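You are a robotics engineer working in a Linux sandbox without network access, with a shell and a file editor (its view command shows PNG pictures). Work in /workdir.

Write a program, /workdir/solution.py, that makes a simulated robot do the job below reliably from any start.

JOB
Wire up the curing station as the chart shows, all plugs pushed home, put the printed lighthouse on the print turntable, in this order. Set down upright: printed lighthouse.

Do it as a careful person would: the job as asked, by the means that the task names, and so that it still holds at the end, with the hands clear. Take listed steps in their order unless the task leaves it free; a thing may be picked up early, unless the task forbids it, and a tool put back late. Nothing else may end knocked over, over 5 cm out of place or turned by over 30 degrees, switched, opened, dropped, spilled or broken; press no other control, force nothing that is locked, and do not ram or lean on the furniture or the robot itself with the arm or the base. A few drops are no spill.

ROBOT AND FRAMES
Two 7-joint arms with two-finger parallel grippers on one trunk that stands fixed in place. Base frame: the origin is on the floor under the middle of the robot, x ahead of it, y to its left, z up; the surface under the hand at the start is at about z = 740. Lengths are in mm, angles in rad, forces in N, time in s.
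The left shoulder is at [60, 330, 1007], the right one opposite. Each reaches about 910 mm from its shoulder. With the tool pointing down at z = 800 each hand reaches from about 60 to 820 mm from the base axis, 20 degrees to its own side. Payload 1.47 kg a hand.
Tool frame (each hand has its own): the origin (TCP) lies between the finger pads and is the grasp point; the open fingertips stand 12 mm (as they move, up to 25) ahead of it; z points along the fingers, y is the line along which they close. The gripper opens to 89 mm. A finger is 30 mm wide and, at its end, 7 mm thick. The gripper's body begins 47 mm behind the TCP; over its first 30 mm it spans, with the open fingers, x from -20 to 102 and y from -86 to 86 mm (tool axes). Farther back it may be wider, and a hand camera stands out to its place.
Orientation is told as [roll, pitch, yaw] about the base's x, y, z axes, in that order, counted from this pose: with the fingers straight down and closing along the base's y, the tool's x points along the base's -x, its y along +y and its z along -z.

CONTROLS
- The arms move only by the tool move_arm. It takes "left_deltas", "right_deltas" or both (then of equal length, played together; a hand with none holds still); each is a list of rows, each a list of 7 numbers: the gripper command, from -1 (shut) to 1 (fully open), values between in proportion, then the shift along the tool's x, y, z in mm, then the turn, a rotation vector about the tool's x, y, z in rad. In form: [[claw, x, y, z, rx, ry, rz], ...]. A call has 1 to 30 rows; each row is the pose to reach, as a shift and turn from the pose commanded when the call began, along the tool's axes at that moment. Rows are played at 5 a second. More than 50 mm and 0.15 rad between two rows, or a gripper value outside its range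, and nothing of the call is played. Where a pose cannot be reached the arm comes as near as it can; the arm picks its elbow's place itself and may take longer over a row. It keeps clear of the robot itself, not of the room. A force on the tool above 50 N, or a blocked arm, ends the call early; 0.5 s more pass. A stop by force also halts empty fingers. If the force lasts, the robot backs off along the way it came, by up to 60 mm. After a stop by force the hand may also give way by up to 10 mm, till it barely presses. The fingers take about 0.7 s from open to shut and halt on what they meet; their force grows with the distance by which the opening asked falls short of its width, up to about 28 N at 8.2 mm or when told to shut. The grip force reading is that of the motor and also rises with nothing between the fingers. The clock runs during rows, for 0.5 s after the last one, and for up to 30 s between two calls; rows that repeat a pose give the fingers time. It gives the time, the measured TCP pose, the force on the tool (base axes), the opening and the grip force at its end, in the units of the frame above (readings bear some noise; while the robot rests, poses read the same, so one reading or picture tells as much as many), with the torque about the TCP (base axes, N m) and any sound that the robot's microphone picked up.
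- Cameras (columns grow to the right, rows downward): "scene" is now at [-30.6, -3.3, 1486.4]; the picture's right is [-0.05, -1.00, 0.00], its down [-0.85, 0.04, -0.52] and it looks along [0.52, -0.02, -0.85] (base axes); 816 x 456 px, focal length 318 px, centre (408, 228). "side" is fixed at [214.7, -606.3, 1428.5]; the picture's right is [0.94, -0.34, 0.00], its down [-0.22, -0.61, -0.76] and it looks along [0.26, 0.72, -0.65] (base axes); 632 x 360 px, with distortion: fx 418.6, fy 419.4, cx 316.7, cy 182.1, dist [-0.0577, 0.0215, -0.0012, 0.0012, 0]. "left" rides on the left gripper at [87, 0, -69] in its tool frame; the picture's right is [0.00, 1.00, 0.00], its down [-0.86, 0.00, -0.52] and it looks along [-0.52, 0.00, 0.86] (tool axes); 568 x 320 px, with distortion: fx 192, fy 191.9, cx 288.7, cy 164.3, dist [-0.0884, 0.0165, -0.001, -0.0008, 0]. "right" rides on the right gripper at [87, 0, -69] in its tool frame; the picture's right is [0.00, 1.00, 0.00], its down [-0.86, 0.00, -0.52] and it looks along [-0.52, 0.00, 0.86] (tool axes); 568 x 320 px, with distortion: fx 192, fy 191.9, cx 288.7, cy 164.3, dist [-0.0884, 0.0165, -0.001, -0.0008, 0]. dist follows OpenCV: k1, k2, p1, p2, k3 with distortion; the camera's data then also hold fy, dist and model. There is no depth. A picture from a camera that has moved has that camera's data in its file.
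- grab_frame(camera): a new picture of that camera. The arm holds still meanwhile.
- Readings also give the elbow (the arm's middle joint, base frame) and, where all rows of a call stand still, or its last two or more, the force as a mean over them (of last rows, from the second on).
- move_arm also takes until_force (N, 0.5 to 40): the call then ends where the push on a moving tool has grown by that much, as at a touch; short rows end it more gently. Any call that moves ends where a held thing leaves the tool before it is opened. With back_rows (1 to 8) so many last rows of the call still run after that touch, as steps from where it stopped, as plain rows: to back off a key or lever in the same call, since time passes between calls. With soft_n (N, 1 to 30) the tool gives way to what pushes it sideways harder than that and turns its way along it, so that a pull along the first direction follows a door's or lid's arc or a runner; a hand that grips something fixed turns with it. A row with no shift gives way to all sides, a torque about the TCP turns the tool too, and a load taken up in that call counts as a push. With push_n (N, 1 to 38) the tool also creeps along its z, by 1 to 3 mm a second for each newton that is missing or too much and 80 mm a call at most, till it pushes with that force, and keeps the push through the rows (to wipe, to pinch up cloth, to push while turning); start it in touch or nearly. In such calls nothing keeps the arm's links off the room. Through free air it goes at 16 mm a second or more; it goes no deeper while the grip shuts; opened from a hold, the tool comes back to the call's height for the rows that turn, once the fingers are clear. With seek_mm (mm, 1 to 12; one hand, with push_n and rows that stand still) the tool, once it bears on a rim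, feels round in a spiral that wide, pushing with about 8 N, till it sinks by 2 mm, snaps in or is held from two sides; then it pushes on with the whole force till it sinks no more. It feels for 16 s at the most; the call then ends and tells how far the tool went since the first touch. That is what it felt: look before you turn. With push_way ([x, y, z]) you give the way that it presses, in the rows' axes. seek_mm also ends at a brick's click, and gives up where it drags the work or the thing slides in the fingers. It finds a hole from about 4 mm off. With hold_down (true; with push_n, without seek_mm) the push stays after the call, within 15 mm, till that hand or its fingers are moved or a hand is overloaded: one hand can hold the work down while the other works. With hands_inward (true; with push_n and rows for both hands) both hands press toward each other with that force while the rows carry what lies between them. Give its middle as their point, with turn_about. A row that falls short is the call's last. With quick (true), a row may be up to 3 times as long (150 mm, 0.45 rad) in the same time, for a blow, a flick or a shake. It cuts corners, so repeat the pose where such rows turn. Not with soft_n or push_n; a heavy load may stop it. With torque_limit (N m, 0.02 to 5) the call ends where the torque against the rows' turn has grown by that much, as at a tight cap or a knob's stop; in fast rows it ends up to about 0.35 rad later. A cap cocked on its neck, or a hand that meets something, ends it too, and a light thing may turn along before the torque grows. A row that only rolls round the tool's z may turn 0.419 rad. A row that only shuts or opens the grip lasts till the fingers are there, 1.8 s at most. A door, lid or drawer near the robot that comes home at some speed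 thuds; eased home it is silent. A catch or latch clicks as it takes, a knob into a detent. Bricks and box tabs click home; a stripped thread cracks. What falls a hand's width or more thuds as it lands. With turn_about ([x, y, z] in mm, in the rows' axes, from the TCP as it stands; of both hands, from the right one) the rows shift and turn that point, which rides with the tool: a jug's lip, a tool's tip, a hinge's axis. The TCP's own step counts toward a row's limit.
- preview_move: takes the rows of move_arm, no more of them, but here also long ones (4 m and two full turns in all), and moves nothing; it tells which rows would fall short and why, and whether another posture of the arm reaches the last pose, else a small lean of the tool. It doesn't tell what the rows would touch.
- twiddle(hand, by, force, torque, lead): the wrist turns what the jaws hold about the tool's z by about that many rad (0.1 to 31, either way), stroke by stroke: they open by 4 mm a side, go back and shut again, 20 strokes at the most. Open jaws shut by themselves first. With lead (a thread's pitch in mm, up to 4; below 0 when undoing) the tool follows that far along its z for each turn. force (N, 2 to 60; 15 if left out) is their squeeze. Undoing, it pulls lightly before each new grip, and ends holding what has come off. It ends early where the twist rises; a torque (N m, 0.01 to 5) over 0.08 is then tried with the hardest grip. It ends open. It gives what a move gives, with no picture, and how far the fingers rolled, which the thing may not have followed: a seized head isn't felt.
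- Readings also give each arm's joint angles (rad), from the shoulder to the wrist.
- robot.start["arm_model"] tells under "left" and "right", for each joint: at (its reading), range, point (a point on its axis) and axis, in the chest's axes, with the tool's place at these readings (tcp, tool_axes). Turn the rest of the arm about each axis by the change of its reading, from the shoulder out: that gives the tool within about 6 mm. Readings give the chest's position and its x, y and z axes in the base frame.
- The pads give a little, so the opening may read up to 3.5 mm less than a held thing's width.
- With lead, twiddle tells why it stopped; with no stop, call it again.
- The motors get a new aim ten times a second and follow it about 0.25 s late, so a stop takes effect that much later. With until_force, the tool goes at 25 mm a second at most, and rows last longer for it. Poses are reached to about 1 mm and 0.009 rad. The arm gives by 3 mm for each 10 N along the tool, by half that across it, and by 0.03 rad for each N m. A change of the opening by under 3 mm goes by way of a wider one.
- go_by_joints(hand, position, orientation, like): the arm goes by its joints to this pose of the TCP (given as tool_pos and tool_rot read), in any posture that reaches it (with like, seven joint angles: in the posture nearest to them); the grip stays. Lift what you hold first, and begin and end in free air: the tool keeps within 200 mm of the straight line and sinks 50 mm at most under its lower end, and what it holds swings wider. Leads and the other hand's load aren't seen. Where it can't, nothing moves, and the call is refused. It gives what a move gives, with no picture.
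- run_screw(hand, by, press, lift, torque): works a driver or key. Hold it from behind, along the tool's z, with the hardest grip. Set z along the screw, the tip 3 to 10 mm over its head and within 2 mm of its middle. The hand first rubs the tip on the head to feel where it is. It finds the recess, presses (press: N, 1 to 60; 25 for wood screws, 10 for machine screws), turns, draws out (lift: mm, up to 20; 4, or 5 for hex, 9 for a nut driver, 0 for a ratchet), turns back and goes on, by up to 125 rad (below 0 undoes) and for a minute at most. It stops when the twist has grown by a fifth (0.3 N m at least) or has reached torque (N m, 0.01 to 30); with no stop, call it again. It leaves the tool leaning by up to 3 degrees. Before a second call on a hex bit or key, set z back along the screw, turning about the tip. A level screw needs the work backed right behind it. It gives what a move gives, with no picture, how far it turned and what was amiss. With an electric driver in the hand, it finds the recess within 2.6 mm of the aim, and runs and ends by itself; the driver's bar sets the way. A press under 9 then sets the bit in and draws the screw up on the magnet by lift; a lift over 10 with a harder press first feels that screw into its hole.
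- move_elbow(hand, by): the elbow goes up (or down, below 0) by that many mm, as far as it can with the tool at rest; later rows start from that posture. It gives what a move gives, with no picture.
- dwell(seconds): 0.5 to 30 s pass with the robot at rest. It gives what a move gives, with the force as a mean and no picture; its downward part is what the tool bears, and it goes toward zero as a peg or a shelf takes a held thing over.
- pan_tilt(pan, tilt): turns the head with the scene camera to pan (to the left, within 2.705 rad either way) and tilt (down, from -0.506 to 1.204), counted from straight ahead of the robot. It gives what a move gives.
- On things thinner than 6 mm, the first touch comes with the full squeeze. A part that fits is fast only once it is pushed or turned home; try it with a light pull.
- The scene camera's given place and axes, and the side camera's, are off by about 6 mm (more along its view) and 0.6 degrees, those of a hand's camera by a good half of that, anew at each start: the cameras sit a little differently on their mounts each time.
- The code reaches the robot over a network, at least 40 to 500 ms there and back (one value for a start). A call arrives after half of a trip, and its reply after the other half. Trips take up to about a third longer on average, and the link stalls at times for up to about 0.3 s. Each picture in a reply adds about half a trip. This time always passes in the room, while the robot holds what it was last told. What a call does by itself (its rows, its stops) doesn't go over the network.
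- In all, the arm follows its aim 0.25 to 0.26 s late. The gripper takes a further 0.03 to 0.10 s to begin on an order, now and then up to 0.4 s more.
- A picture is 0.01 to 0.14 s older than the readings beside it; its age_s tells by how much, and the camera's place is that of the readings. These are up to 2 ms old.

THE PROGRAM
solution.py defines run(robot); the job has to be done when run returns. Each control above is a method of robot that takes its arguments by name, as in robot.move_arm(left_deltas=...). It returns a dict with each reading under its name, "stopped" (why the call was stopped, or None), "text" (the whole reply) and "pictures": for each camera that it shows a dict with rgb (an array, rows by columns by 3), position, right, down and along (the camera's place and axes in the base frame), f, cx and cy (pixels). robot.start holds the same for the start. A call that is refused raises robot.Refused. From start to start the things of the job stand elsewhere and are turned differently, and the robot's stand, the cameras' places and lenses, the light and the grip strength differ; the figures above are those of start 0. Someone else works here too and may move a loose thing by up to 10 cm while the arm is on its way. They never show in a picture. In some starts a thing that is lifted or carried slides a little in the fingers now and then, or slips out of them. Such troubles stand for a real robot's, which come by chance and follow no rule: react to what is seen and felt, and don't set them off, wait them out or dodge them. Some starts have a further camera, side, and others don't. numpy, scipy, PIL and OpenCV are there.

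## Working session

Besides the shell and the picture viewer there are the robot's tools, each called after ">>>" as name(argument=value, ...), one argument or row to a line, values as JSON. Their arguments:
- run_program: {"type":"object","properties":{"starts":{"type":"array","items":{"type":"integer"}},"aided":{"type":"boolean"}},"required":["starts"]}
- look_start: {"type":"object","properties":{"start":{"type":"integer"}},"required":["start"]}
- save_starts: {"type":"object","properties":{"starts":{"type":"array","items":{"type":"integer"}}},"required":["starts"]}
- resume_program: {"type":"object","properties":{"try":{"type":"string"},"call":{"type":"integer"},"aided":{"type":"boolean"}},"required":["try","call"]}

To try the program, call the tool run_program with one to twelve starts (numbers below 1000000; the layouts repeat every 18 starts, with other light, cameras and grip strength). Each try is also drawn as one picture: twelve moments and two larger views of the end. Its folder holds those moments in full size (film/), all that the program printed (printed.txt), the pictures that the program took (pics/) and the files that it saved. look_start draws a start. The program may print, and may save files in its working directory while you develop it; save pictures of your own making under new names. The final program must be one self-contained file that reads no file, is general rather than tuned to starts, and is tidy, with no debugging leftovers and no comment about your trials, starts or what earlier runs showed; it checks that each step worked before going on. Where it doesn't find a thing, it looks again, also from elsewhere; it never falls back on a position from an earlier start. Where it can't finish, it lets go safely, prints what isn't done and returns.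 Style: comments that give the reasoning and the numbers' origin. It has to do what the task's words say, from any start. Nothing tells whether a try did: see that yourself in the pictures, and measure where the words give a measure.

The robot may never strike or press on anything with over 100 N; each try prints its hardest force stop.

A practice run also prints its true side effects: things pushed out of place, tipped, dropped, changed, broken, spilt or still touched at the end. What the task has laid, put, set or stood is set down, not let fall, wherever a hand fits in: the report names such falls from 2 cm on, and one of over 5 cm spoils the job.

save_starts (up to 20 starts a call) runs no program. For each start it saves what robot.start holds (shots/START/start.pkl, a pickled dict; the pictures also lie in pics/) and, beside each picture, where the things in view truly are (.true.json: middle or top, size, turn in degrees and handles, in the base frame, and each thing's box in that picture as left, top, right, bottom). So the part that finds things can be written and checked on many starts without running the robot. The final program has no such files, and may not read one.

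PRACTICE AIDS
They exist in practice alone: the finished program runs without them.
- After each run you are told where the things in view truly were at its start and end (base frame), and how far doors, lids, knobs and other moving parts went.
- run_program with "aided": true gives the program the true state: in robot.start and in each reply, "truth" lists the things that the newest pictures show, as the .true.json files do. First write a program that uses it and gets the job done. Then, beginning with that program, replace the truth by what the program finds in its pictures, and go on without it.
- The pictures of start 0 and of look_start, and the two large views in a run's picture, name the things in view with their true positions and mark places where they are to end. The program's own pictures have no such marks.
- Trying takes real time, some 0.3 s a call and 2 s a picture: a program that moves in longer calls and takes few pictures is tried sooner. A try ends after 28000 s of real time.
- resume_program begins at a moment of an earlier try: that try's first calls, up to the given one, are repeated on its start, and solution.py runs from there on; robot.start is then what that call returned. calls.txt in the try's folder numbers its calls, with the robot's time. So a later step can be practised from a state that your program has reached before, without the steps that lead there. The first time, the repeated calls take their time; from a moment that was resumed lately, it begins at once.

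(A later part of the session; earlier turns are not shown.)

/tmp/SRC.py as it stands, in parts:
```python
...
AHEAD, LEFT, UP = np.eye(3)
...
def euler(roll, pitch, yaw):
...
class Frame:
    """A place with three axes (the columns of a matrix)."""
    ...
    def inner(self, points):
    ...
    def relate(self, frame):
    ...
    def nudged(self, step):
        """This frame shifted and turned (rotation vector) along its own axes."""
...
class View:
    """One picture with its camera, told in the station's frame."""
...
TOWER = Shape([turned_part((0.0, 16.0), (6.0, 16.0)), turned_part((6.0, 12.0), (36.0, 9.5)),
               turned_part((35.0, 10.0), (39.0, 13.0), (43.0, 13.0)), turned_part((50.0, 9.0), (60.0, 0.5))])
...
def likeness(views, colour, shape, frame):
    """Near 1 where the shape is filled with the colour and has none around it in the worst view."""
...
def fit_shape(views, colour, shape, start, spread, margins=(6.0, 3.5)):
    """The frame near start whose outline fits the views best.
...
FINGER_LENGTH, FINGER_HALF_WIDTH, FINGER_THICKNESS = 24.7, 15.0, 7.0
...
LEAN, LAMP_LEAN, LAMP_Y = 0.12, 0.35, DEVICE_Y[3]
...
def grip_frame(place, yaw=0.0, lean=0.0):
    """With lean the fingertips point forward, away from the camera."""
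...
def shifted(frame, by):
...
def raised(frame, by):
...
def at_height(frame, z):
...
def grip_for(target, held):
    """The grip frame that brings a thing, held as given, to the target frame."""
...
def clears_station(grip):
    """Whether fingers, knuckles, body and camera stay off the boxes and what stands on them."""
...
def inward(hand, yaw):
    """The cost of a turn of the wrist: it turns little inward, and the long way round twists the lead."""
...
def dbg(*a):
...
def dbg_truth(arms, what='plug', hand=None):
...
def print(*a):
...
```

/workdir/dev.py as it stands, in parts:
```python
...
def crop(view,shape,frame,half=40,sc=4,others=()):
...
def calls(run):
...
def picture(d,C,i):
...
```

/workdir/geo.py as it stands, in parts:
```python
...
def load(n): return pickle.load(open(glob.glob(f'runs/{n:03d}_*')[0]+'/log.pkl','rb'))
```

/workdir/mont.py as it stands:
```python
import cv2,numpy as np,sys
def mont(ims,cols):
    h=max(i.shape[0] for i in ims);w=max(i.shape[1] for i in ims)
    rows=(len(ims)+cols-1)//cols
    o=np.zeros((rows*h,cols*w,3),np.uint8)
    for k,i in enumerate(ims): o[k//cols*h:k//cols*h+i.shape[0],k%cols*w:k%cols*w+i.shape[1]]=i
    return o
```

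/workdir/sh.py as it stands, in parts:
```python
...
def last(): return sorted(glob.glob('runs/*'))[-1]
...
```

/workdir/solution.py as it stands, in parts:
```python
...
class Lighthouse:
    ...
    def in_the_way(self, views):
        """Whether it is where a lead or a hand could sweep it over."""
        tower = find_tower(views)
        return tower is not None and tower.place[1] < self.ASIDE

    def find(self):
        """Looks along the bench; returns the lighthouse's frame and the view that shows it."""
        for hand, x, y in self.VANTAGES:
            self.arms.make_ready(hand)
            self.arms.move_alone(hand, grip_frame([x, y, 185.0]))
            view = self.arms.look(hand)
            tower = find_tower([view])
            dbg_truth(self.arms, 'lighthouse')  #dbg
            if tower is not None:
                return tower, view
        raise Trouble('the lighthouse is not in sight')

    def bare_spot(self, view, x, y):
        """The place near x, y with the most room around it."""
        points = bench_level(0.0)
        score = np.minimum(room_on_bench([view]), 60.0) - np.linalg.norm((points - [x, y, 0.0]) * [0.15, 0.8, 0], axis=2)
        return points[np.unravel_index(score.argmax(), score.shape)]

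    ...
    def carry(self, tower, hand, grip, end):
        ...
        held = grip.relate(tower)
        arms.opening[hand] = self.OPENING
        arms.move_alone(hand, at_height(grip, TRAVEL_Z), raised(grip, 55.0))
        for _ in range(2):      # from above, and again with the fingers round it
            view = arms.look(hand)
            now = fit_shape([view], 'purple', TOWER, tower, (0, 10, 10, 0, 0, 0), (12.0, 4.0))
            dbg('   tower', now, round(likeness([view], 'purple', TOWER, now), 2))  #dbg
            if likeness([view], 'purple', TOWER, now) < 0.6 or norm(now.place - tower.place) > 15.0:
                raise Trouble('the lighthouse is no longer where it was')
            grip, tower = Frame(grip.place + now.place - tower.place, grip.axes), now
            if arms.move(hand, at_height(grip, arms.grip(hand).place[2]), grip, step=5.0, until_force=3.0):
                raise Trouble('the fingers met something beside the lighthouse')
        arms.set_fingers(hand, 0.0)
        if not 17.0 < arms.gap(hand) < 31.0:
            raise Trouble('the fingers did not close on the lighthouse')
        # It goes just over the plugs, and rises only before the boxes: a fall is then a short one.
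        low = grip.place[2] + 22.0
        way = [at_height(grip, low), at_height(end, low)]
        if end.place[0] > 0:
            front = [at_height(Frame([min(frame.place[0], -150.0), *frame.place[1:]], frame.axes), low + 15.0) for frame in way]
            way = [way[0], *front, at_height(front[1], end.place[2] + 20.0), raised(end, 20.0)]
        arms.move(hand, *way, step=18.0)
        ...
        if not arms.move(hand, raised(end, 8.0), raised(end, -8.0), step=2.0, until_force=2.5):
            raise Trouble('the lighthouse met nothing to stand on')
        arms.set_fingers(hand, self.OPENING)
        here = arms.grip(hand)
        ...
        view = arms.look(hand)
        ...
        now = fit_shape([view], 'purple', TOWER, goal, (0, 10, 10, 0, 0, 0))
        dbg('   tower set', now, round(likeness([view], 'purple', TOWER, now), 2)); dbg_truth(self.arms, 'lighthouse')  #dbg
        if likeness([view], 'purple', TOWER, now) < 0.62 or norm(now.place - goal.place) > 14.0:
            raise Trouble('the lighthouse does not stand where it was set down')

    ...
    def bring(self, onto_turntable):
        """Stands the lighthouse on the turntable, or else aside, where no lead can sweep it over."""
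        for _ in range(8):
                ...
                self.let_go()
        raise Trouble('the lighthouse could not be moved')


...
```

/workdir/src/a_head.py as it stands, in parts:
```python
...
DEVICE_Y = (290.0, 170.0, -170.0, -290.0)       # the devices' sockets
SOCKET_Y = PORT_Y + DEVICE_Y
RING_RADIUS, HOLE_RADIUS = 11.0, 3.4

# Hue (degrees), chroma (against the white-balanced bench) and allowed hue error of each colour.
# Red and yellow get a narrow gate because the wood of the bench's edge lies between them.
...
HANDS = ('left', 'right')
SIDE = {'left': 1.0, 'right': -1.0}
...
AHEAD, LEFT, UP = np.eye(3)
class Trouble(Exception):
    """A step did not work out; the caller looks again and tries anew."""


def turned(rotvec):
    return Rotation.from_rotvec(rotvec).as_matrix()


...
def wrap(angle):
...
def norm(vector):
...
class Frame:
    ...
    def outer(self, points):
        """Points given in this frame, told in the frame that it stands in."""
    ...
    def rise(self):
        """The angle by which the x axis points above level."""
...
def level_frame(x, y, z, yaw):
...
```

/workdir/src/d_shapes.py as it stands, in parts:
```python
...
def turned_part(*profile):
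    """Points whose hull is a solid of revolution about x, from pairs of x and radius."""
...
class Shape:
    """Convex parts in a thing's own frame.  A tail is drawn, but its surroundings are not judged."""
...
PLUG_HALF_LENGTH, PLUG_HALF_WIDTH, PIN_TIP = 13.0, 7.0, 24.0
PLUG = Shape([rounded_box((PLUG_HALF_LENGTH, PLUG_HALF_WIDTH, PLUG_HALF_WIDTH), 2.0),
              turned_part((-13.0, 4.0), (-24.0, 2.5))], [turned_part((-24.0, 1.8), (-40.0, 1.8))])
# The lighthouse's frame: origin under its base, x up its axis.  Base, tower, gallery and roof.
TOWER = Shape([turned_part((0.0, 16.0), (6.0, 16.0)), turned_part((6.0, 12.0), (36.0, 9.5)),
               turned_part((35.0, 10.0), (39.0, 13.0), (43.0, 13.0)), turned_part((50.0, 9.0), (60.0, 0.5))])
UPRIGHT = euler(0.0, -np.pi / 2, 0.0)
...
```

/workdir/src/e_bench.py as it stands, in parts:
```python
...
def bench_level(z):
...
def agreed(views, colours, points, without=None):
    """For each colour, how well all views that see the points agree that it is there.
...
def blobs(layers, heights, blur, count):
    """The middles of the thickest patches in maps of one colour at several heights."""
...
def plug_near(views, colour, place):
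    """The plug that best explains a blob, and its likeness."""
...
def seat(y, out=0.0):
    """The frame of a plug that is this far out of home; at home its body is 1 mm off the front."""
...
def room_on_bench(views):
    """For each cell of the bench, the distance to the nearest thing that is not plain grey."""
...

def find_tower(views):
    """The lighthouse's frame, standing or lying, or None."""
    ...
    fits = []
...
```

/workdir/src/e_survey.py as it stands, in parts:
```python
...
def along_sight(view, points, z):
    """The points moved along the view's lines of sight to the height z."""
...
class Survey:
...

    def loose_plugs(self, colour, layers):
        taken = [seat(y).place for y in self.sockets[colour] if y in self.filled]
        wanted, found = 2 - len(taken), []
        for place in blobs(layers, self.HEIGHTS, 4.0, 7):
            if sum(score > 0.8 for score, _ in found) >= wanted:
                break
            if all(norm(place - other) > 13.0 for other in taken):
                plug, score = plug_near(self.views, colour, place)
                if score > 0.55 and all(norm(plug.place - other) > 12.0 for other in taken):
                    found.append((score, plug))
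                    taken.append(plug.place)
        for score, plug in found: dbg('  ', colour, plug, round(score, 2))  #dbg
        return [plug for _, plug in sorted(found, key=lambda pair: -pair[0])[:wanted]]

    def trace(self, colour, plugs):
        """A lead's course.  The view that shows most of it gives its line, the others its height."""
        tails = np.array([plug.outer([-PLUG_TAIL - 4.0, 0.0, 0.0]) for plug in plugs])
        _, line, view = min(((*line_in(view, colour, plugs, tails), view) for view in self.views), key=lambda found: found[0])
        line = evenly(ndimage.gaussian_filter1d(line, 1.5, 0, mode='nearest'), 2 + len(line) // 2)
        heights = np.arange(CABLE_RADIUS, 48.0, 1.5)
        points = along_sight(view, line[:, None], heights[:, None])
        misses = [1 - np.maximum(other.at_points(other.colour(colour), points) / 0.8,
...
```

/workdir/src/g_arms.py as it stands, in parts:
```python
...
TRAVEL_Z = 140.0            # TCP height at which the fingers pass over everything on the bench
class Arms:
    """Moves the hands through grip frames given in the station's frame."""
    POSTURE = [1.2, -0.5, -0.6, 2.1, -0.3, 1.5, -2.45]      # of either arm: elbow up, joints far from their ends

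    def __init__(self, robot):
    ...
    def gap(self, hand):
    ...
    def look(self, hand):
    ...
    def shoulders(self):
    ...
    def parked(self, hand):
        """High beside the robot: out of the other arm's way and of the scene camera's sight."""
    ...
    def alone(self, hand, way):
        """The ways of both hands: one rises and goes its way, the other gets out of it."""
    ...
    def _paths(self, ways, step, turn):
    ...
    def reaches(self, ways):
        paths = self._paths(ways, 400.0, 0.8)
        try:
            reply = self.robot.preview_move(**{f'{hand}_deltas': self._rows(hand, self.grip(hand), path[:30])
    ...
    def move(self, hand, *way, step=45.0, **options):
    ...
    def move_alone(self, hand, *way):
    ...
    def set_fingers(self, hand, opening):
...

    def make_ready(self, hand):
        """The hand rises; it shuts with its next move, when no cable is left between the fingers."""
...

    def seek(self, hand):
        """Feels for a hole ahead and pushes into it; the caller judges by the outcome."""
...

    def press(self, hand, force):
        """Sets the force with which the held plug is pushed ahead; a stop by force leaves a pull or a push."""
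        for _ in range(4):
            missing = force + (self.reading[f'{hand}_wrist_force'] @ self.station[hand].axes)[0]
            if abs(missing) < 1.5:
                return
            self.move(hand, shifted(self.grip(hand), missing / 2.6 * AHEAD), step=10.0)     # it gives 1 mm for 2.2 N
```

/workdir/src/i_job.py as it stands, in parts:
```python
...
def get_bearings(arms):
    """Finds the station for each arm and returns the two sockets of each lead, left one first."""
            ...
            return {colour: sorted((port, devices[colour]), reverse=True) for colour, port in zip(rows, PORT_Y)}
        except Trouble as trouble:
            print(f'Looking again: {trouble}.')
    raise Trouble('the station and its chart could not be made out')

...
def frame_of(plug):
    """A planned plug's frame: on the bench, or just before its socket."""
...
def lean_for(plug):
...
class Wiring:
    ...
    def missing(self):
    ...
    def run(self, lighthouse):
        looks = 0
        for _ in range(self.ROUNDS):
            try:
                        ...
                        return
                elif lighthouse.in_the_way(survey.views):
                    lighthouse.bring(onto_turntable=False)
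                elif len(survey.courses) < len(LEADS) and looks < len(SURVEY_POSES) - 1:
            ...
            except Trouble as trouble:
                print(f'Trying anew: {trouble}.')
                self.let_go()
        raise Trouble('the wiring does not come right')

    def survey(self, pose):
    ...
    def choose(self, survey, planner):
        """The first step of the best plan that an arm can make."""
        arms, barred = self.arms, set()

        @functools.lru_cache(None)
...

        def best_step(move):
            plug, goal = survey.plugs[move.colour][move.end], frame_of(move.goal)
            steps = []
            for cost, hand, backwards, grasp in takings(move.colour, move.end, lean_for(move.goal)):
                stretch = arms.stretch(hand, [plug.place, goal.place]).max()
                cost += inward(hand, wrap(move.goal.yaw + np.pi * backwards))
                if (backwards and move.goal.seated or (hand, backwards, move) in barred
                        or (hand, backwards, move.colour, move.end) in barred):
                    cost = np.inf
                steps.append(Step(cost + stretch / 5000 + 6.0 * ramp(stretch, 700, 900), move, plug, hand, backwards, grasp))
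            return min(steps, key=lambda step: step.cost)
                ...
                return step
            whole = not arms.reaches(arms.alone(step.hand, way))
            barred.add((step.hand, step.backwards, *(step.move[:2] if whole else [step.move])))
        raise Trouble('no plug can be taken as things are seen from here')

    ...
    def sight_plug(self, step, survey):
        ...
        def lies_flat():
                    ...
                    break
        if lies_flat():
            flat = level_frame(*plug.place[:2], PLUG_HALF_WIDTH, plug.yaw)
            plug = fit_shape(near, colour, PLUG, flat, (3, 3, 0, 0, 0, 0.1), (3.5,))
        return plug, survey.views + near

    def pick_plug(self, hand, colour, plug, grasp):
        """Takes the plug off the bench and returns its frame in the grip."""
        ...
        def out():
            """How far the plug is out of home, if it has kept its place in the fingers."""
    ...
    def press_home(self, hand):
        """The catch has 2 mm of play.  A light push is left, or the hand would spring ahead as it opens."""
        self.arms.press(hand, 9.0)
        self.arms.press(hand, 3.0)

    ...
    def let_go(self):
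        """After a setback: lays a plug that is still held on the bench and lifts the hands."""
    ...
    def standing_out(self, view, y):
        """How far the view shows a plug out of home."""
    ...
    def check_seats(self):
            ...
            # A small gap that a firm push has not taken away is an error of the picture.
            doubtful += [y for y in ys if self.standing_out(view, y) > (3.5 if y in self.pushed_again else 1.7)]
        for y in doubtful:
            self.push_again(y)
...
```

View /workdir/v/s.png

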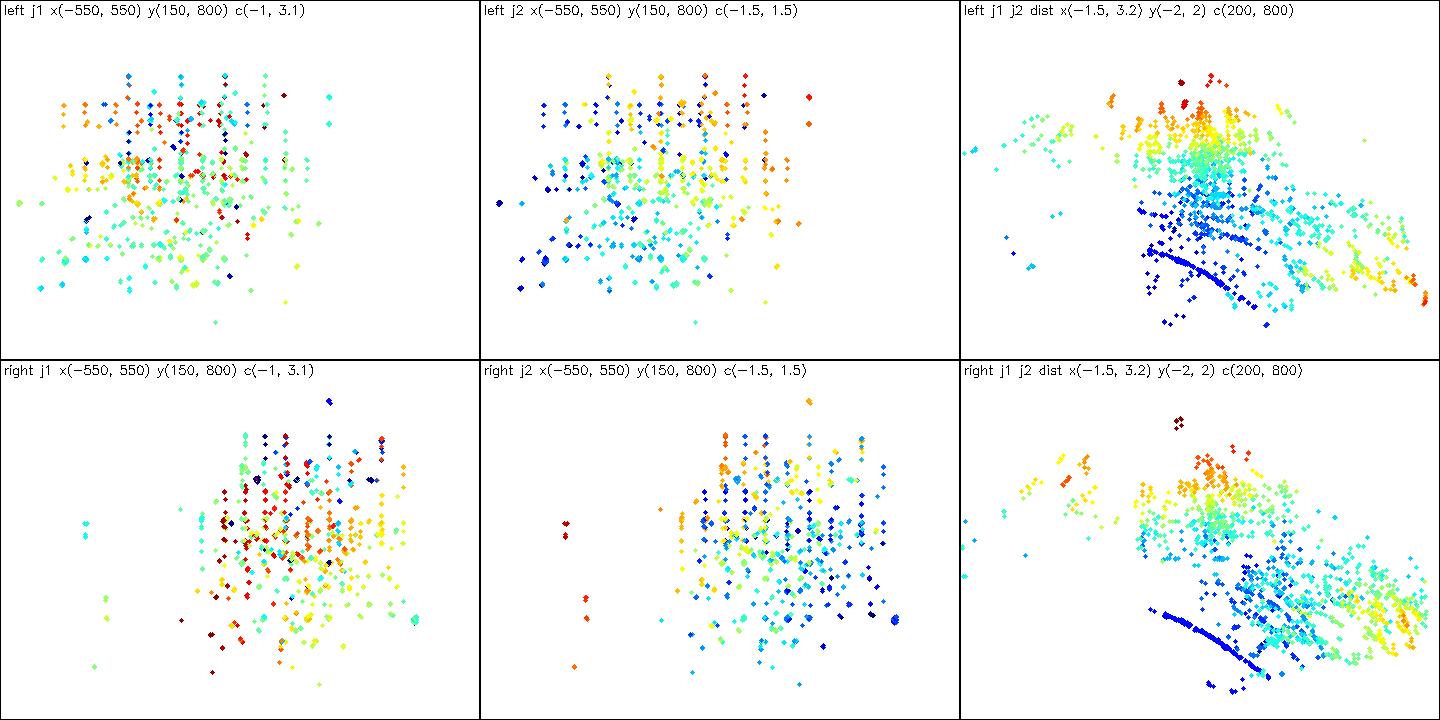

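```bash
cd /workdir && cat > t.py <<'E'
from dev import *
ims=[]
for r in ('017_start109','017_start119','017_start121','017_start124','017_start122','016_start4'):
    d,C=calls(r); S=pickle.load(open(d+'/surveys.pkl','rb'))[0]
    for i,(n,kw,x) in enumerate(C):
        if n!='grab_frame' or kw['camera']=='scene': continue
        h=kw['camera']
        if not (24<x[h+'_finger_gap']<29 and x[h+'_grip_force']>10): continue
        st=Frame(*S['station'][h]); _,p=picture(d,C,i); v=View(p,st,S['mount'][h])
        g=st.relate(Frame(x[h+'_tool_pos'],euler(*x[h+'_tool_rot'])))
        T=[t for t in x['truth'] if 'lighthouse' in t['name']][0]
        t0=Frame(g.place-45*UP,euler(0,-np.pi/2,g.yaw)); res=[]
        for dx,dt in ((0,0),(6,0),(0,.25),(-5,-.25)):
            s=t0.nudged([41+dx,0,0,0,dt,0]).nudged([-41,0,0,0,0,0])
            f=fit_shape([v],'purple',TOWER,s,(5,0,2,0,0.15,0),(12,5,3.5)); q=t0.relate(f); res.append(f'({q.place[0]:.1f} {q.place[2]:.1f} {np.degrees(q.rise):.0f} L{likeness([v],"purple",TOWER,f):.2f})')
        print(r[4:],i,h,'true',(st.inner(T['centre'])-t0.place).round(1),T['tilt'],*res)
        ims.append(crop(v,TOWER,t0,70,2))
cv2.imwrite('v/s.png',mont(ims,5))
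E
python3 t.py
```

```text
Traceback (most recent call last):
  File "/workdir/t.py", line 8, in <module>
    if not (24<x[h+'_finger_gap']<29 and x[h+'_grip_force']>10): continue
               ~^^^^^^^^^^^^^^^^^
KeyError: 'left_finger_gap'
```

View /workdir/v/s.png

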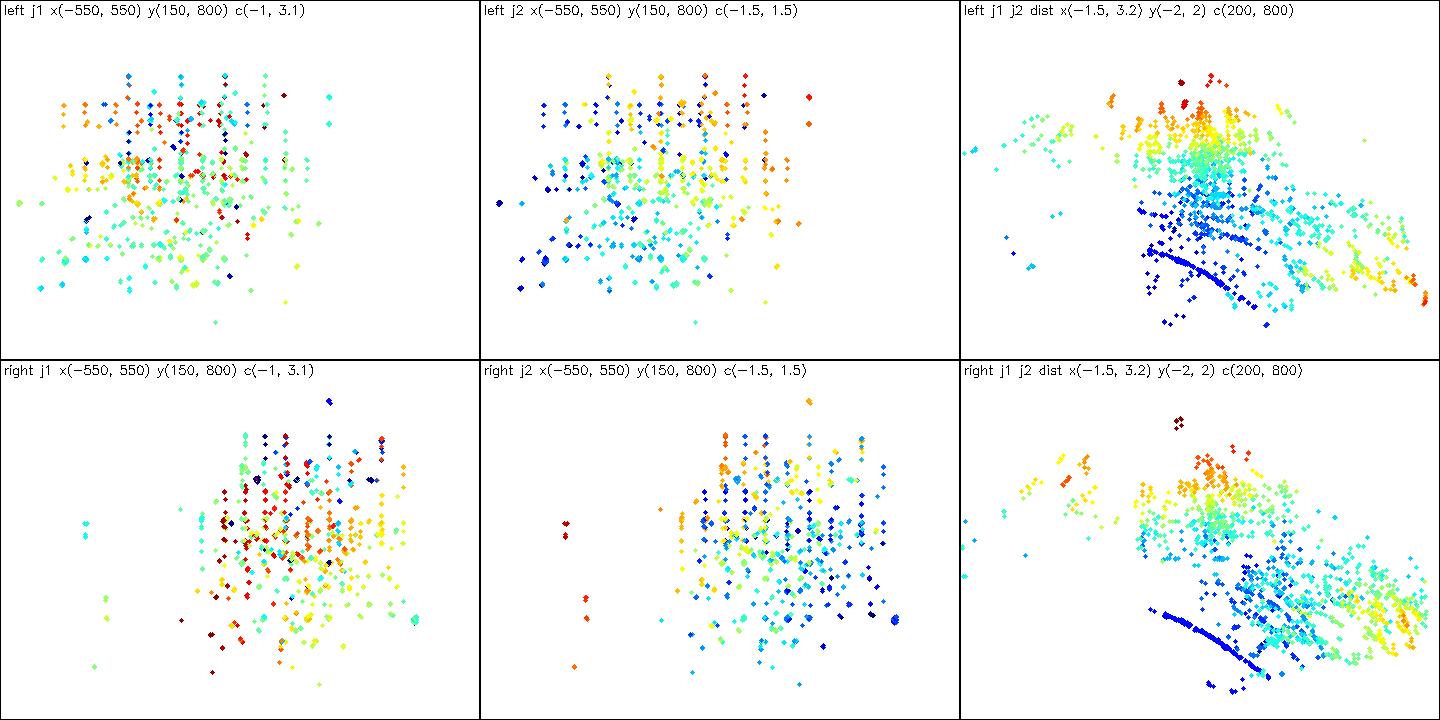

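```bash
cd /workdir && sed -i "s/        h=kw\['camera'\]/        h=kw['camera']; tr=x['truth']; x=dict(next(c[2] for c in C[i::-1] if h+'_finger_gap' in c[2]),truth=tr)/" t.py && python3 t.py && echo ok
```

```text
start109 36 left true [ 1.  -0.5 30.3] 0 (-1.2 -0.6 0 L0.86) (-1.3 -0.6 -0 L0.86) (-0.8 -0.2 0 L0.86) (-1.3 -0.7 -0 L0.86)
start109 312 left true [ 1.3 -1.5 31. ] 0 (-0.7 0.4 -7 L0.87) (-0.8 0.4 -7 L0.87) (-0.5 0.8 -7 L0.87) (-0.6 0.4 -7 L0.87)
start119 36 left true [ 1.  -0.5 30.1] 0 (1.6 0.3 3 L0.86) (1.6 0.3 3 L0.86) (1.9 0.5 4 L0.86) (1.5 0.2 3 L0.86)
start119 307 left true [-0.2 -0.7 30.9] 0 (0.6 1.5 -3 L0.80) (0.5 1.5 -3 L0.80) (0.7 1.7 -3 L0.80) (0.7 1.8 -3 L0.80)
start121 36 left true [ 0.4 -0.3 29.5] 1 (3.8 1.8 7 L0.86) (3.6 1.8 7 L0.86) (4.3 2.2 8 L0.86) (3.7 1.8 7 L0.86)
start121 287 right true [-0.1 -0.1 31.4] 1 (1.9 1.3 2 L0.88) (1.7 1.2 2 L0.88) (2.2 1.5 3 L0.88) (1.9 1.3 2 L0.88)
start124 36 left true [-1.4  0.3 30.3] 0 (-0.1 0.7 2 L0.86) (-0.2 0.6 2 L0.86) (0.6 1.2 3 L0.86) (-0.2 0.6 2 L0.86)
start124 297 right true [ 1.3  0.5 26.7] 0 (-2.9 -0.5 1 L0.90) (-3.0 -0.8 1 L0.90) (-1.0 7.4 -15 L0.88) (-3.0 -1.2 3 L0.90)
start122 36 left true [ 0.2 -0.5 30.3] 1 (-0.1 -0.1 2 L0.86) (-0.2 -0.1 2 L0.86) (0.3 0.2 2 L0.86) (-0.1 -0.1 2 L0.86)
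start122 304 left true [-0.8 -0.1 29.9] 0 (-0.4 2.9 -5 L0.79) (-0.5 2.8 -6 L0.79) (-0.3 3.1 -5 L0.79) (-0.2 3.1 -5 L0.79)
start4 36 left true [ 0.   0.2 29. ] 0 (6.7 4.1 12 L0.81) (6.8 4.1 12 L0.81) (7.0 4.3 12 L0.81) (6.2 3.8 11 L0.81)
start4 316 right true [ 0.2 -0.3 29.7] 0 (0.0 1.0 -4 L0.89) (-0.1 0.9 -4 L0.89) (0.2 1.3 -4 L0.89) (0.0 0.8 -3 L0.89)
ok
```

View /workdir/v/s.png

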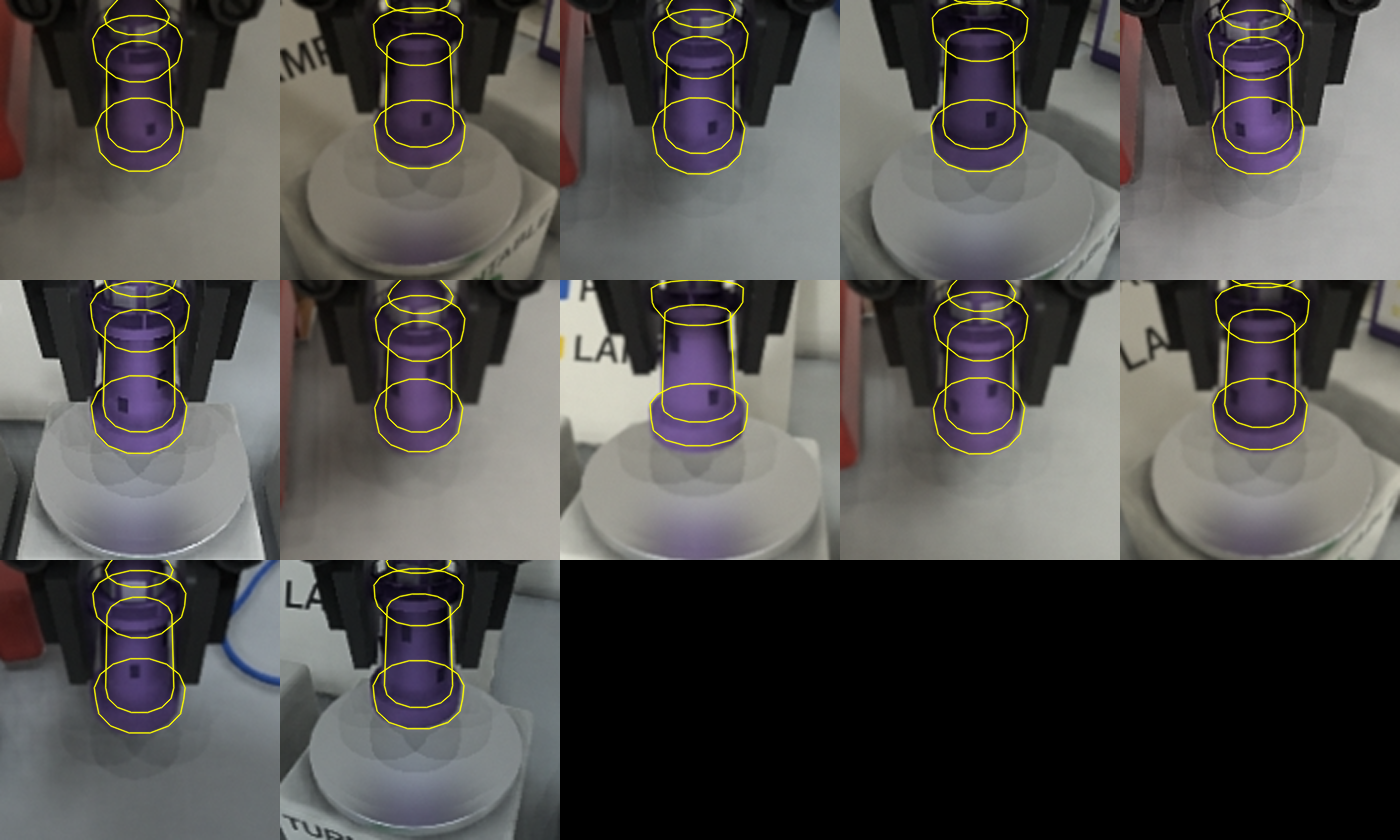

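```bash
cd /workdir && cp -r src old/src_017 && cat > src/j_tower.py <<'E'
# ---------------------------------------------------------------- the lighthouse
# One haul: the hand, its grip where the lighthouse is, and its grip where the lighthouse then stands.
Haul = namedtuple('Haul', 'hand grip end')


class Lighthouse:
    GALLERY = 41.0          # up its axis: the widest part over the base, 26 mm across
    OPENING = 48.0
    ASIDE = 360.0           # no lead gets farther left than this
    MIDDLE = (-235.0, 30.0)     # behind the plugged-in leads, and in easy reach of both arms
    # TCP x and y of the views of the bench, its left part first, and of the turntable.
    VANTAGES = ((-175, 280), (-175, 40), (-175, -220), (-60, -100), (-230, 380), (-100, 300), (-230, -40), (-100, -300))

    def __init__(self, arms):
        self.arms = arms
        self.vantages = list(self.VANTAGES)
        self.failed = []        # hauls

    def in_the_way(self, views):
        """Whether it is where a lead or a hand could sweep it over."""
        tower = find_tower(views)
        return tower is not None and tower.place[1] < self.ASIDE

    def find(self):
        """Looks along the bench; returns the lighthouse's frame and the view that shows it."""
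        for x, y in self.vantages:
            hand = 'left' if y > 0 else 'right'
            self.arms.make_ready(hand)
            self.arms.move_alone(hand, grip_frame([x, y, 185.0]))
            view = self.arms.look(hand)
            tower = find_tower([view])
            dbg_truth(self.arms, 'lighthouse')  #dbg
            if tower is not None:
                return tower, view
        raise Trouble('the lighthouse is not in sight')

    @staticmethod
    def bare_spot(view, x, y):
        """The place near x, y with the most room around it."""
        points = bench_level(0.0)
        score = np.minimum(room_on_bench([view]), 60.0) - np.linalg.norm((points - [x, y, 0.0]) * [0.25, 0.8, 0], axis=2)
        return points[np.unravel_index(score.argmax(), score.shape)]

    def bearing(self, hand, place, lean):
        """The yaw for a grip; a hand that leans away from its shoulder reaches farther."""
        return np.angle(flat(place) - self.arms.shoulders[hand]) if lean > 0.2 else 0.0

    def takings(self, hand, tower):
        """Grips round the gallery, the easiest first, each with the lean at which it is set down."""
        gallery = tower.outer([self.GALLERY, 0.0, 0.0])
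        if stands(tower):
            return [(grip_frame(gallery + 4.0 * UP, self.bearing(hand, gallery, lean) + SIDE[hand] * turn, lean), lean)
                    for turn in (0.0, 0.7, -0.5, 1.4) for lean in (LEAN, 0.3, 0.5)]
        # Lying, it is taken from the side of its roof, with the fingers' lowest corners under the gallery.
        # The hand swings it up to within 15 degrees, from where it rights itself: it tips only beyond 35.
        found = []
        for turn, lean, after in ((0.0, -0.8, 0.6), (np.pi, 0.5, -0.9), (0.0, -0.65, 0.65)):
            corner = at_height(grip_frame(gallery, tower.yaw + turn, lean), 3.0)
            found.append((corner.nudged([np.sign(lean) * FINGER_HALF_WIDTH, 0, FINGER_LENGTH, 0, 0, 0]), after))
        return found

    def hauls(self, hand, tower, goal):
        for grip, lean in self.takings(hand, tower):
            if self.arms.stretch(hand, [tower.place, goal]).max() < 730.0 + 247.0 * np.sin(lean) or lean < 0:
                for turn in (0.0, 0.5) if lean > 0 else (1.3, 2.0):
                    end = grip_frame(np.zeros(3), self.bearing(hand, goal, lean) + SIDE[hand] * turn, lean)
                    after = end.carry(grip.relate(tower))
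                    yield Haul(hand, grip, shifted(end, goal - after.place + TOWER_RADIUS * np.cos(after.rise) * UP))

    @staticmethod
    def way(start, end):
        """From one grip to just over the other.  It keeps low, so that a fall would be a short one."""
        def leaving(grip):
            if grip.place[0] < -110.0:      # only cables lie here
                return [at_height(grip, max(grip.place[2] + 22.0, 67.0))]
            high = at_height(grip, max(grip.place[2] + 20.0, 105.0))
            return [high, shifted(high, min(-60.0 - high.place[0], 0.0) * AHEAD), Frame([-150.0, grip.place[1], 80.0], grip.axes)]

        return leaving(start) + leaving(end)[::-1]

    def plan(self, tower, goal, hands):
        """A haul that is in reach, if there is one; one that has failed before comes last."""
        def failures(haul):
            return sum(old.hand == haul.hand and norm(old.grip.axes - haul.grip.axes) < 0.5 for old in self.failed)

        hands = sorted(hands, key=lambda hand: self.arms.stretch(hand, tower.place))
        for haul in sorted((haul for hand in hands for haul in self.hauls(hand, tower, goal)), key=failures):
            hand, grip, end = haul
            way = [raised(grip, 90.0), grip, *self.way(grip, end), raised(end, -10.0)]
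            if clears_station(grip) and clears_station(end) and self.arms.reaches(self.arms.alone(hand, way)):
                return haul
        return None

    def pick(self, hand, tower, grip):
        """Closes the fingers round the gallery and returns the lighthouse's frame in the grip."""
        arms, held = self.arms, grip.relate(tower)
        arms.opening[hand] = self.OPENING
        arms.move_alone(hand, at_height(grip, max(TRAVEL_Z, grip.place[2] + 55.0)))
        for height in (55.0, 0.0, 0.0):     # the last two after a picture: from above, and with the fingers round it
            if not height:
                view = arms.look(hand)
                now = fit_tower(view, tower)
                dbg('   tower', now, round(likeness([view], 'purple', TOWER, now), 2)); dbg_truth(self.arms, 'lighthouse')  #dbg
                if likeness([view], 'purple', TOWER, now) < 0.6 or norm(now.place - tower.place) > 15.0:
                    raise Trouble('the lighthouse is no longer where it was')
                grip, tower = grip_for(now, held), now
            arms.move(hand, at_height(grip, arms.grip(hand).place[2]), raised(grip, height), step=5.0, until_force=3.0)
            if norm(arms.grip(hand).place - raised(grip, height).place) > 4.5:
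                raise Trouble('the hand met something beside the lighthouse')
        arms.set_fingers(hand, 0.0)
        if not 17.0 < arms.gap(hand) < 31.0:
            raise Trouble('the fingers did not close on the lighthouse')
        return held

    def check_hold(self, hand, held):
        """A lighthouse that has slid or swung in the fingers shows its base out of place."""
        view, expected = self.arms.look(hand), self.arms.grip(hand).carry(held)
        now = fit_shape([view], 'purple', TOWER, expected, (10, 0, 0, 0, 0, 0), (14.0, 4.0))
        dbg('   tower in hand', expected.relate(now), round(likeness([view], 'purple', TOWER, now), 2)); dbg_truth(self.arms, 'lighthouse', hand)  #dbg
        if likeness([view], 'purple', TOWER, now) < 0.55 or norm(now.place - expected.place) > 12.0:
            raise Trouble('the lighthouse has shifted in the fingers')

    def set_down(self, hand, end):
        if not self.arms.move(hand, raised(end, 8.0), raised(end, -10.0), step=2.0, until_force=2.5):
            raise Trouble('the lighthouse met nothing to stand on')

    def carry(self, tower, goal, haul):
        """Takes the lighthouse, sets it down by touch and makes sure that it stands at the goal."""
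        arms, (hand, grip, end) = self.arms, haul
        dbg('HAUL', hand, grip, end)  #dbg
        self.failed.append(haul)
        try:
            held = self.pick(hand, tower, grip)
            # If the way cannot be gone to its end, the lighthouse is not let go there but on bare bench.
            refuge = arms.grip(hand) if goal[2] > 0 and tower.place[2] < 30.0 else end
            try:
                arms.move(hand, *self.way(arms.grip(hand), end), step=18.0)
                self.check_hold(hand, held)
            except Trouble:
                if arms.gap(hand) > 10.0:
                    back = self.way(raised(arms.grip(hand), -20.0), refuge)
                    arms.move(hand, *back, step=18.0)
                    self.set_down(hand, refuge)
                raise
            self.set_down(hand, end)
        finally:
            if arms.grip(hand).place[2] < TRAVEL_Z + 20.0:
                arms.set_fingers(hand, self.OPENING)
                arms.move(hand, raised(arms.grip(hand), 55.0), step=15.0)
        self.vantages.sort(key=lambda place: norm(np.add(place, [-40.0, 0.0]) - goal[:2]))
        view = arms.look(hand)
        now = fit_tower(view, Frame(goal, UPRIGHT))
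        dbg('   tower set', now, round(likeness([view], 'purple', TOWER, now), 2)); dbg_truth(self.arms, 'lighthouse')  #dbg
        if likeness([view], 'purple', TOWER, now) < 0.7 or norm(now.place - goal) > 14.0:
            raise Trouble('the lighthouse does not stand where it was set down')
        self.failed.pop()

    def bring(self, onto_turntable):
        """Stands the lighthouse on the turntable, or else aside, where no lead can sweep it over."""
        for _ in range(10 if onto_turntable else 4):
            try:
                tower, view = self.find()
                if stands(tower) and (norm(tower.place - TURNTABLE) < 14.0 if onto_turntable else tower.place[1] > self.ASIDE):
                    return
                haul = None
                if stands(tower) and onto_turntable:        # the turntable is on the right arm's side
                    self.arms.stretch_out('right')
                    goal = TURNTABLE
                    haul = self.plan(tower, goal, ['right'])
                elif stands(tower):
                    goal = self.bare_spot(view, -200.0, self.ASIDE + 28.0)
                    haul = self.plan(tower, goal, HANDS)
                if haul:
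                    return self.carry(tower, goal, haul)
                # It has to be stood up first, or to change hands by way of the bench.
                goal = self.bare_spot(view, *self.MIDDLE)
                haul = self.plan(tower, goal, HANDS)
                if haul:
                    self.carry(tower, goal, haul)
            except SETBACKS as trouble:
                print(f'Trying anew: {trouble}.')
        raise Trouble('the lighthouse could not be moved')


# ---------------------------------------------------------------- the whole
def run(robot):
    arms, wiring = Arms(robot), None
    try:
        wiring, lighthouse = Wiring(arms, get_bearings(arms)), Lighthouse(arms)
        wiring.run(lighthouse)
        lighthouse.bring(onto_turntable=True)
        print('Done: all plugs are home, and the lighthouse stands on the turntable.')
    except SETBACKS as trouble:
        undone = wiring.missing() if wiring else ['the wiring']
        print(f'Giving up: {trouble}. Not done: {", ".join(undone + ["the lighthouse"])}.')
    for hand in HANDS:
        with contextlib.suppress(Trouble):
            arms.move(hand, *arms.rise(hand), arms.parked(hand))
E
python3 - <<'E'
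import re
def sub(f,a,b,n=1):
    s=open(f).read(); assert s.count(a)>=1,(f,a); open(f,'w').write(s.replace(a,b) if n==0 else s.replace(a,b,n))
sub('src/a_head.py','''RING_RADIUS, HOLE_RADIUS = 11.0, 3.4
''','''RING_RADIUS, HOLE_RADIUS = 11.0, 3.4
TURNTABLE = np.array([42.5, -170.0, 76.0])      # the middle of its plate, which is 64 mm across
''')
sub('src/a_head.py','''tries anew."""

''','''tries anew."""


SETBACKS = (Trouble, ValueError, IndexError, cv2.error)     # a picture that makes no sense may also break a fit

''')
sub('src/d_shapes.py','''TOWER = Shape([turned_part((0.0, 16.0), (6.0, 16.0))''','''TOWER_RADIUS = 16.0
TOWER = Shape([turned_part((0.0, TOWER_RADIUS), (6.0, TOWER_RADIUS))''')
s=open('src/e_bench.py').read(); s=s[:s.index('def find_tower')]+'''def stands(tower):
    return tower.rise > 1.0


def fit_tower(view, start):
    """The lighthouse's frame near start, on the same floor and standing or lying as that."""
    return fit_shape([view], 'purple', TOWER, start, (0, 10, 10, 0, 0, 0) if stands(start) else (10, 10, 0, 0, 0, 0.2), (12.0, 4.0))


def find_tower(views):
    """The lighthouse's frame: standing or lying on the bench, or standing on the turntable; else None."""
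    heights = (15.0, 28.0)
    layers = [agreed(views, ['purple'], bench_level(z))[0] for z in heights]
    fits = []
    for x, y, z in [place * [1, 1, 0] for place in blobs(layers, heights, 7.0, 2)] + [TURNTABLE]:
        fits.append(fit_shape(views, 'purple', TOWER, Frame([x, y, z], UPRIGHT), (0, 15, 15, 0, 0, 0), (14, 8, 4)))
        if z > 0 or likeness(views, 'purple', TOWER, fits[-1]) > 0.82:
            break
        # Lying, it rests on the rims of its base and its gallery.
        lying = [level_frame(x, y, 14.5, yaw).nudged([-24.0, 0, 0, 0, 0.07, 0]) for yaw in np.arange(0, 6.2, 0.52)]
        lying.sort(key=lambda frame: -likeness(views, 'purple', TOWER, frame))
        fits += [fit_shape(views, 'purple', TOWER, raised(frame, 1.5), (12, 12, 0, 0, 0, 0.3), (10, 4)) for frame in lying[:3]]
    # What seems to be inside the boxes is something on the line of sight to there.
    fits = [fit for fit in fits if fit.place[0] < -10.0 or norm(fit.place - TURNTABLE) < 30.0]
    scores = [likeness(views, 'purple', TOWER, fit) for fit in fits]
    dbg('   tower', [(fit, round(score, 2)) for fit, score in zip(fits, scores)])  #dbg
    return fits[np.argmax(scores)] if max(scores, default=0.0) > 0.62 else None


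'''
open('src/e_bench.py','w').write(s)

# ghosts of seated plugs
s=open('src/e_survey.py').read()
a=s.index('    def loose_plugs'); b=s.index('    def trace')
s=s[:a]+'''    def loose_plugs(self, colour, layers):
        seated = [seat(y).place for y in self.sockets[colour] if y in self.filled]
        wanted, found = 2 - len(seated), []

        def is_new(place, known):
            # Where one view is blocked, a plug seems to be anywhere on the other's line of sight to it.
            return all(norm(place - other) > 12.0 and norm(along_sight(view, place, other[2]) - other) > 7.0
                       for view in self.views for other in known)

        for place in blobs(layers, self.HEIGHTS, 4.0, 7):
            if sum(score > 0.8 for score, _ in found) >= wanted:
                break
            known = seated + [plug.place for _, plug in found]
            if is_new(place, known):
                plug, score = plug_near(self.views, colour, place)
                if score > 0.55 and is_new(plug.place, known):
                    found.append((score, plug))
        for score, plug in found: dbg('  ', colour, plug, round(score, 2))  #dbg
        return [plug for _, plug in sorted(found, key=lambda pair: -pair[0])[:wanted]]

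'''+s[b:]
open('src/e_survey.py','w').write(s)

g='src/g_arms.py'
sub(g,'''    POSTURE = [1.2, -0.5, -0.6, 2.1, -0.3, 1.5, -2.45]      # of either arm: elbow up, joints far from their ends
''','''    # Joint angles of either arm: elbow up, with all joints far from their ends; and the upper arm
    # leaning forward, from where the shoulder does not wind up to its end as the arm stretches.
    POSTURE, FORWARD = [1.2, -0.5, -0.6, 2.1, -0.3, 1.5, -2.45], [0.3, 0.45, 0.6, 1.6, -0.3, 1.1, -1.9]
''')
sub(g,'''        paths = self._paths(ways, 400.0, 0.8)
        try:''','''        for step in (30.0, 60.0, 120.0, 400.0):     # the finest rows that fit into one call
            paths = self._paths(ways, step, step / 300)
            if max(map(len, paths.values())) <= 30:
                break
        try:''')
s=open(g).read(); a=s.index('    def make_ready'); b=s.index('    def seek')
s=s[:a]+'''    def take_posture(self, hand, joints, place):
        """Goes by the joints to a place in the base frame, from up high: the tool may sink by 50 mm."""
        for frame in (at_height(self.grip(hand), 300.0), self.parked(hand)):
            with contextlib.suppress(Trouble):
                self.move(hand, frame)
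        if self.grip(hand).place[2] > 250.0:
            with contextlib.suppress(self.robot.Refused):
                self.reading = self.robot.go_by_joints(hand=hand, position=place, orientation=[0.0, 0.0, 0.0], like=joints)
                dbg('   POSTURE', hand, self.reading[f'{hand}_joint angles'], self.reading['stopped'])  #dbg

    def make_ready(self, hand):
        """The hand rises; it shuts with its next move, when no cable is left between the fingers."""
        if self.rise(hand):
            self.move(hand, *self.rise(hand))
        self.opening[hand] = 0.0
        # Where two of its axes line up, the arm may slip into a posture in which it reaches little.
        if np.abs(np.subtract(self.reading[f'{hand}_joint angles'], self.POSTURE))[:5].max() > 2.0:
            self.take_posture(hand, self.POSTURE, self.station[hand].outer(self.parked(hand).place).tolist())

    def stretch_out(self, hand):
        """Readies one arm for its longest reach."""
        self.move_alone(hand, self.parked(hand))
        self.take_posture(hand, self.FORWARD, [400.0, -80.0 * SIDE[hand], 1020.0])

'''+s[b:]
a=s.index('    def press')
s=s[:a]+'''    def press(self, hand, force):
        """Pushes the held plug ahead with this force, and takes away the side loads that would jam it."""
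        for _ in range(5):
            excess = self.reading[f'{hand}_wrist_force'] @ self.station[hand].axes + force * AHEAD
            if np.abs(excess).max() < 1.5:
                return
            self.move(hand, shifted(self.grip(hand), excess / [2.6, 4.0, 4.0]), step=10.0)      # it gives 1 mm for 2.2 N


'''
open(g,'w').write(s)

j='src/i_job.py'
sub(j,'''        self.arms.press(hand, 9.0)
''','''        self.arms.press(hand, 11.0)
''')
sub(j,'''        looks = 0
        for _ in range(self.ROUNDS):''','''        looks = stowings = 0
        for _ in range(self.ROUNDS):''')
sub(j,'''                elif lighthouse.in_the_way(survey.views):
''','''                elif stowings < 4 and lighthouse.in_the_way(survey.views):
                    stowings += 1
''')
sub(j,'''            except Trouble as trouble:
                print(f'Trying anew: {trouble}.')
                self.let_go()''','''            except SETBACKS as trouble:
                print(f'Trying anew: {trouble}.')
                self.let_go()''')
sub(j,'''        except Trouble as trouble:
            print(f'Looking again''','''        except SETBACKS as trouble:
            print(f'Looking again''')
sub(j,'''        arms, barred = self.arms, set()
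''','''        arms, limits = self.arms, {}        # from which stretch on a kind of move has proved out of reach
''')
sub(j,'''        def best_step(move):
            plug, goal = survey.plugs[move.colour][move.end], frame_of(move.goal)
            steps = []
            for cost, hand, backwards, grasp in takings(move.colour, move.end, lean_for(move.goal)):
                stretch = arms.stretch(hand, [plug.place, goal.place]).max()
                cost += inward(hand, wrap(move.goal.yaw + np.pi * backwards))
                if (backwards and move.goal.seated or (hand, backwards, move) in barred
                        or (hand, backwards, move.colour, move.end) in barred):
                    cost = np.inf
''','''        def stretch_for(hand, move):
            ends = [survey.plugs[move.colour][move.end].place, frame_of(move.goal).place]
            # High over the landing, the arm has about 90 mm less reach.
            return max(*arms.stretch(hand, ends), 90.0 + abs(move.landing.place - arms.shoulders[hand]) if move.landing else 0.0)

        def kind(hand, backwards, move):
            return hand, backwards, move.colour, move.end, move.goal.seated, bool(move.landing)

        def best_step(move):
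            plug, steps = survey.plugs[move.colour][move.end], []
            for cost, hand, backwards, grasp in takings(move.colour, move.end, lean_for(move.goal)):
                stretch = stretch_for(hand, move)
                cost += inward(hand, wrap(move.goal.yaw + np.pi * backwards))
                if backwards and move.goal.seated or stretch > limits.get(kind(hand, backwards, move), np.inf):
                    cost = np.inf
''')
sub(j,'''            whole = not arms.reaches(arms.alone(step.hand, way))
            barred.add((step.hand, step.backwards, *(step.move[:2] if whole else [step.move])))
''','''            stretch = stretch_for(step.hand, step.move) - 20.0 if arms.reaches(arms.alone(step.hand, way)) else 0.0
            limits[kind(step.hand, step.backwards, step.move)] = stretch
''')
sub(j,'''        if lies_flat():
            flat = level_frame(*plug.place[:2], PLUG_HALF_WIDTH, plug.yaw)
            plug = fit_shape(near, colour, PLUG, flat, (3, 3, 0, 0, 0, 0.1), (3.5,))
''','''        if lies_flat():
            level = level_frame(*plug.place[:2], PLUG_HALF_WIDTH, plug.yaw)
            plug = fit_shape(near, colour, PLUG, level, (3, 3, 0, 0, 0, 0.1), (3.5,))
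        if any(norm(plug.place - seat(y).place) < 8.0 for y in self.filled):
            raise Trouble(f'that {colour} plug is in its socket already')
''')
sub(j,'''            doubtful += [y for y in ys if self.standing_out(view, y) > (3.5 if y in self.pushed_again else 1.7)]
''','''            # Before a device's ring, which has its colour, a plug seems about 1 mm farther out.
            doubtful += [y for y in ys if self.standing_out(view, y) > (3.0 if y in self.pushed_again else 1.1) + 0.8 * (y in DEVICE_Y)]
''')
E
python3 build.py dev; python3 seats.py '017_*' | tail -40
```

```text
1930 lines
017_start109 r290:1.46(-13.9/r0)
017_start117 r290:1.24(-14.6/r0) b170:2.02(-15.5/r-3) y-290:1.75(-14.3/r0) b170:2.89(?) P y-290:1.74(?) P b170:1.62(-15.5/r-2) y-290:1.33(-14.3/r0)
017_start118 r290:1.28(-13.8/r0) y-69:6.45(-20.1/r-2) y-290:1.31(-14.3/r0) y-69:7.29(?) P
017_start119 g-170:1.37(-13.5/r0) y-290:1.21(-13.6/r0)
017_start120 r290:1.57(-15.2/r-1)
017_start121 r290:1.21(-13.4/r0) r69:1.52(-15.9/r0) b-23:1.29(-16.1/r-1)
017_start122 r290:1.39(-15.2/r-1)
017_start123 b170:1.95(-15.5/r-2) b170:2.02(?) P
017_start124 r290:1.64(-13.9/r0) y-290:2.62(-15.1/r-3) y-290:3.17(?) P r290:1.25(-13.9/r0) y-290:1.31(-15.1/r-2)
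017_start125 b170:1.31(-14.6/r0) g23:1.23(-14.7/r1)
```

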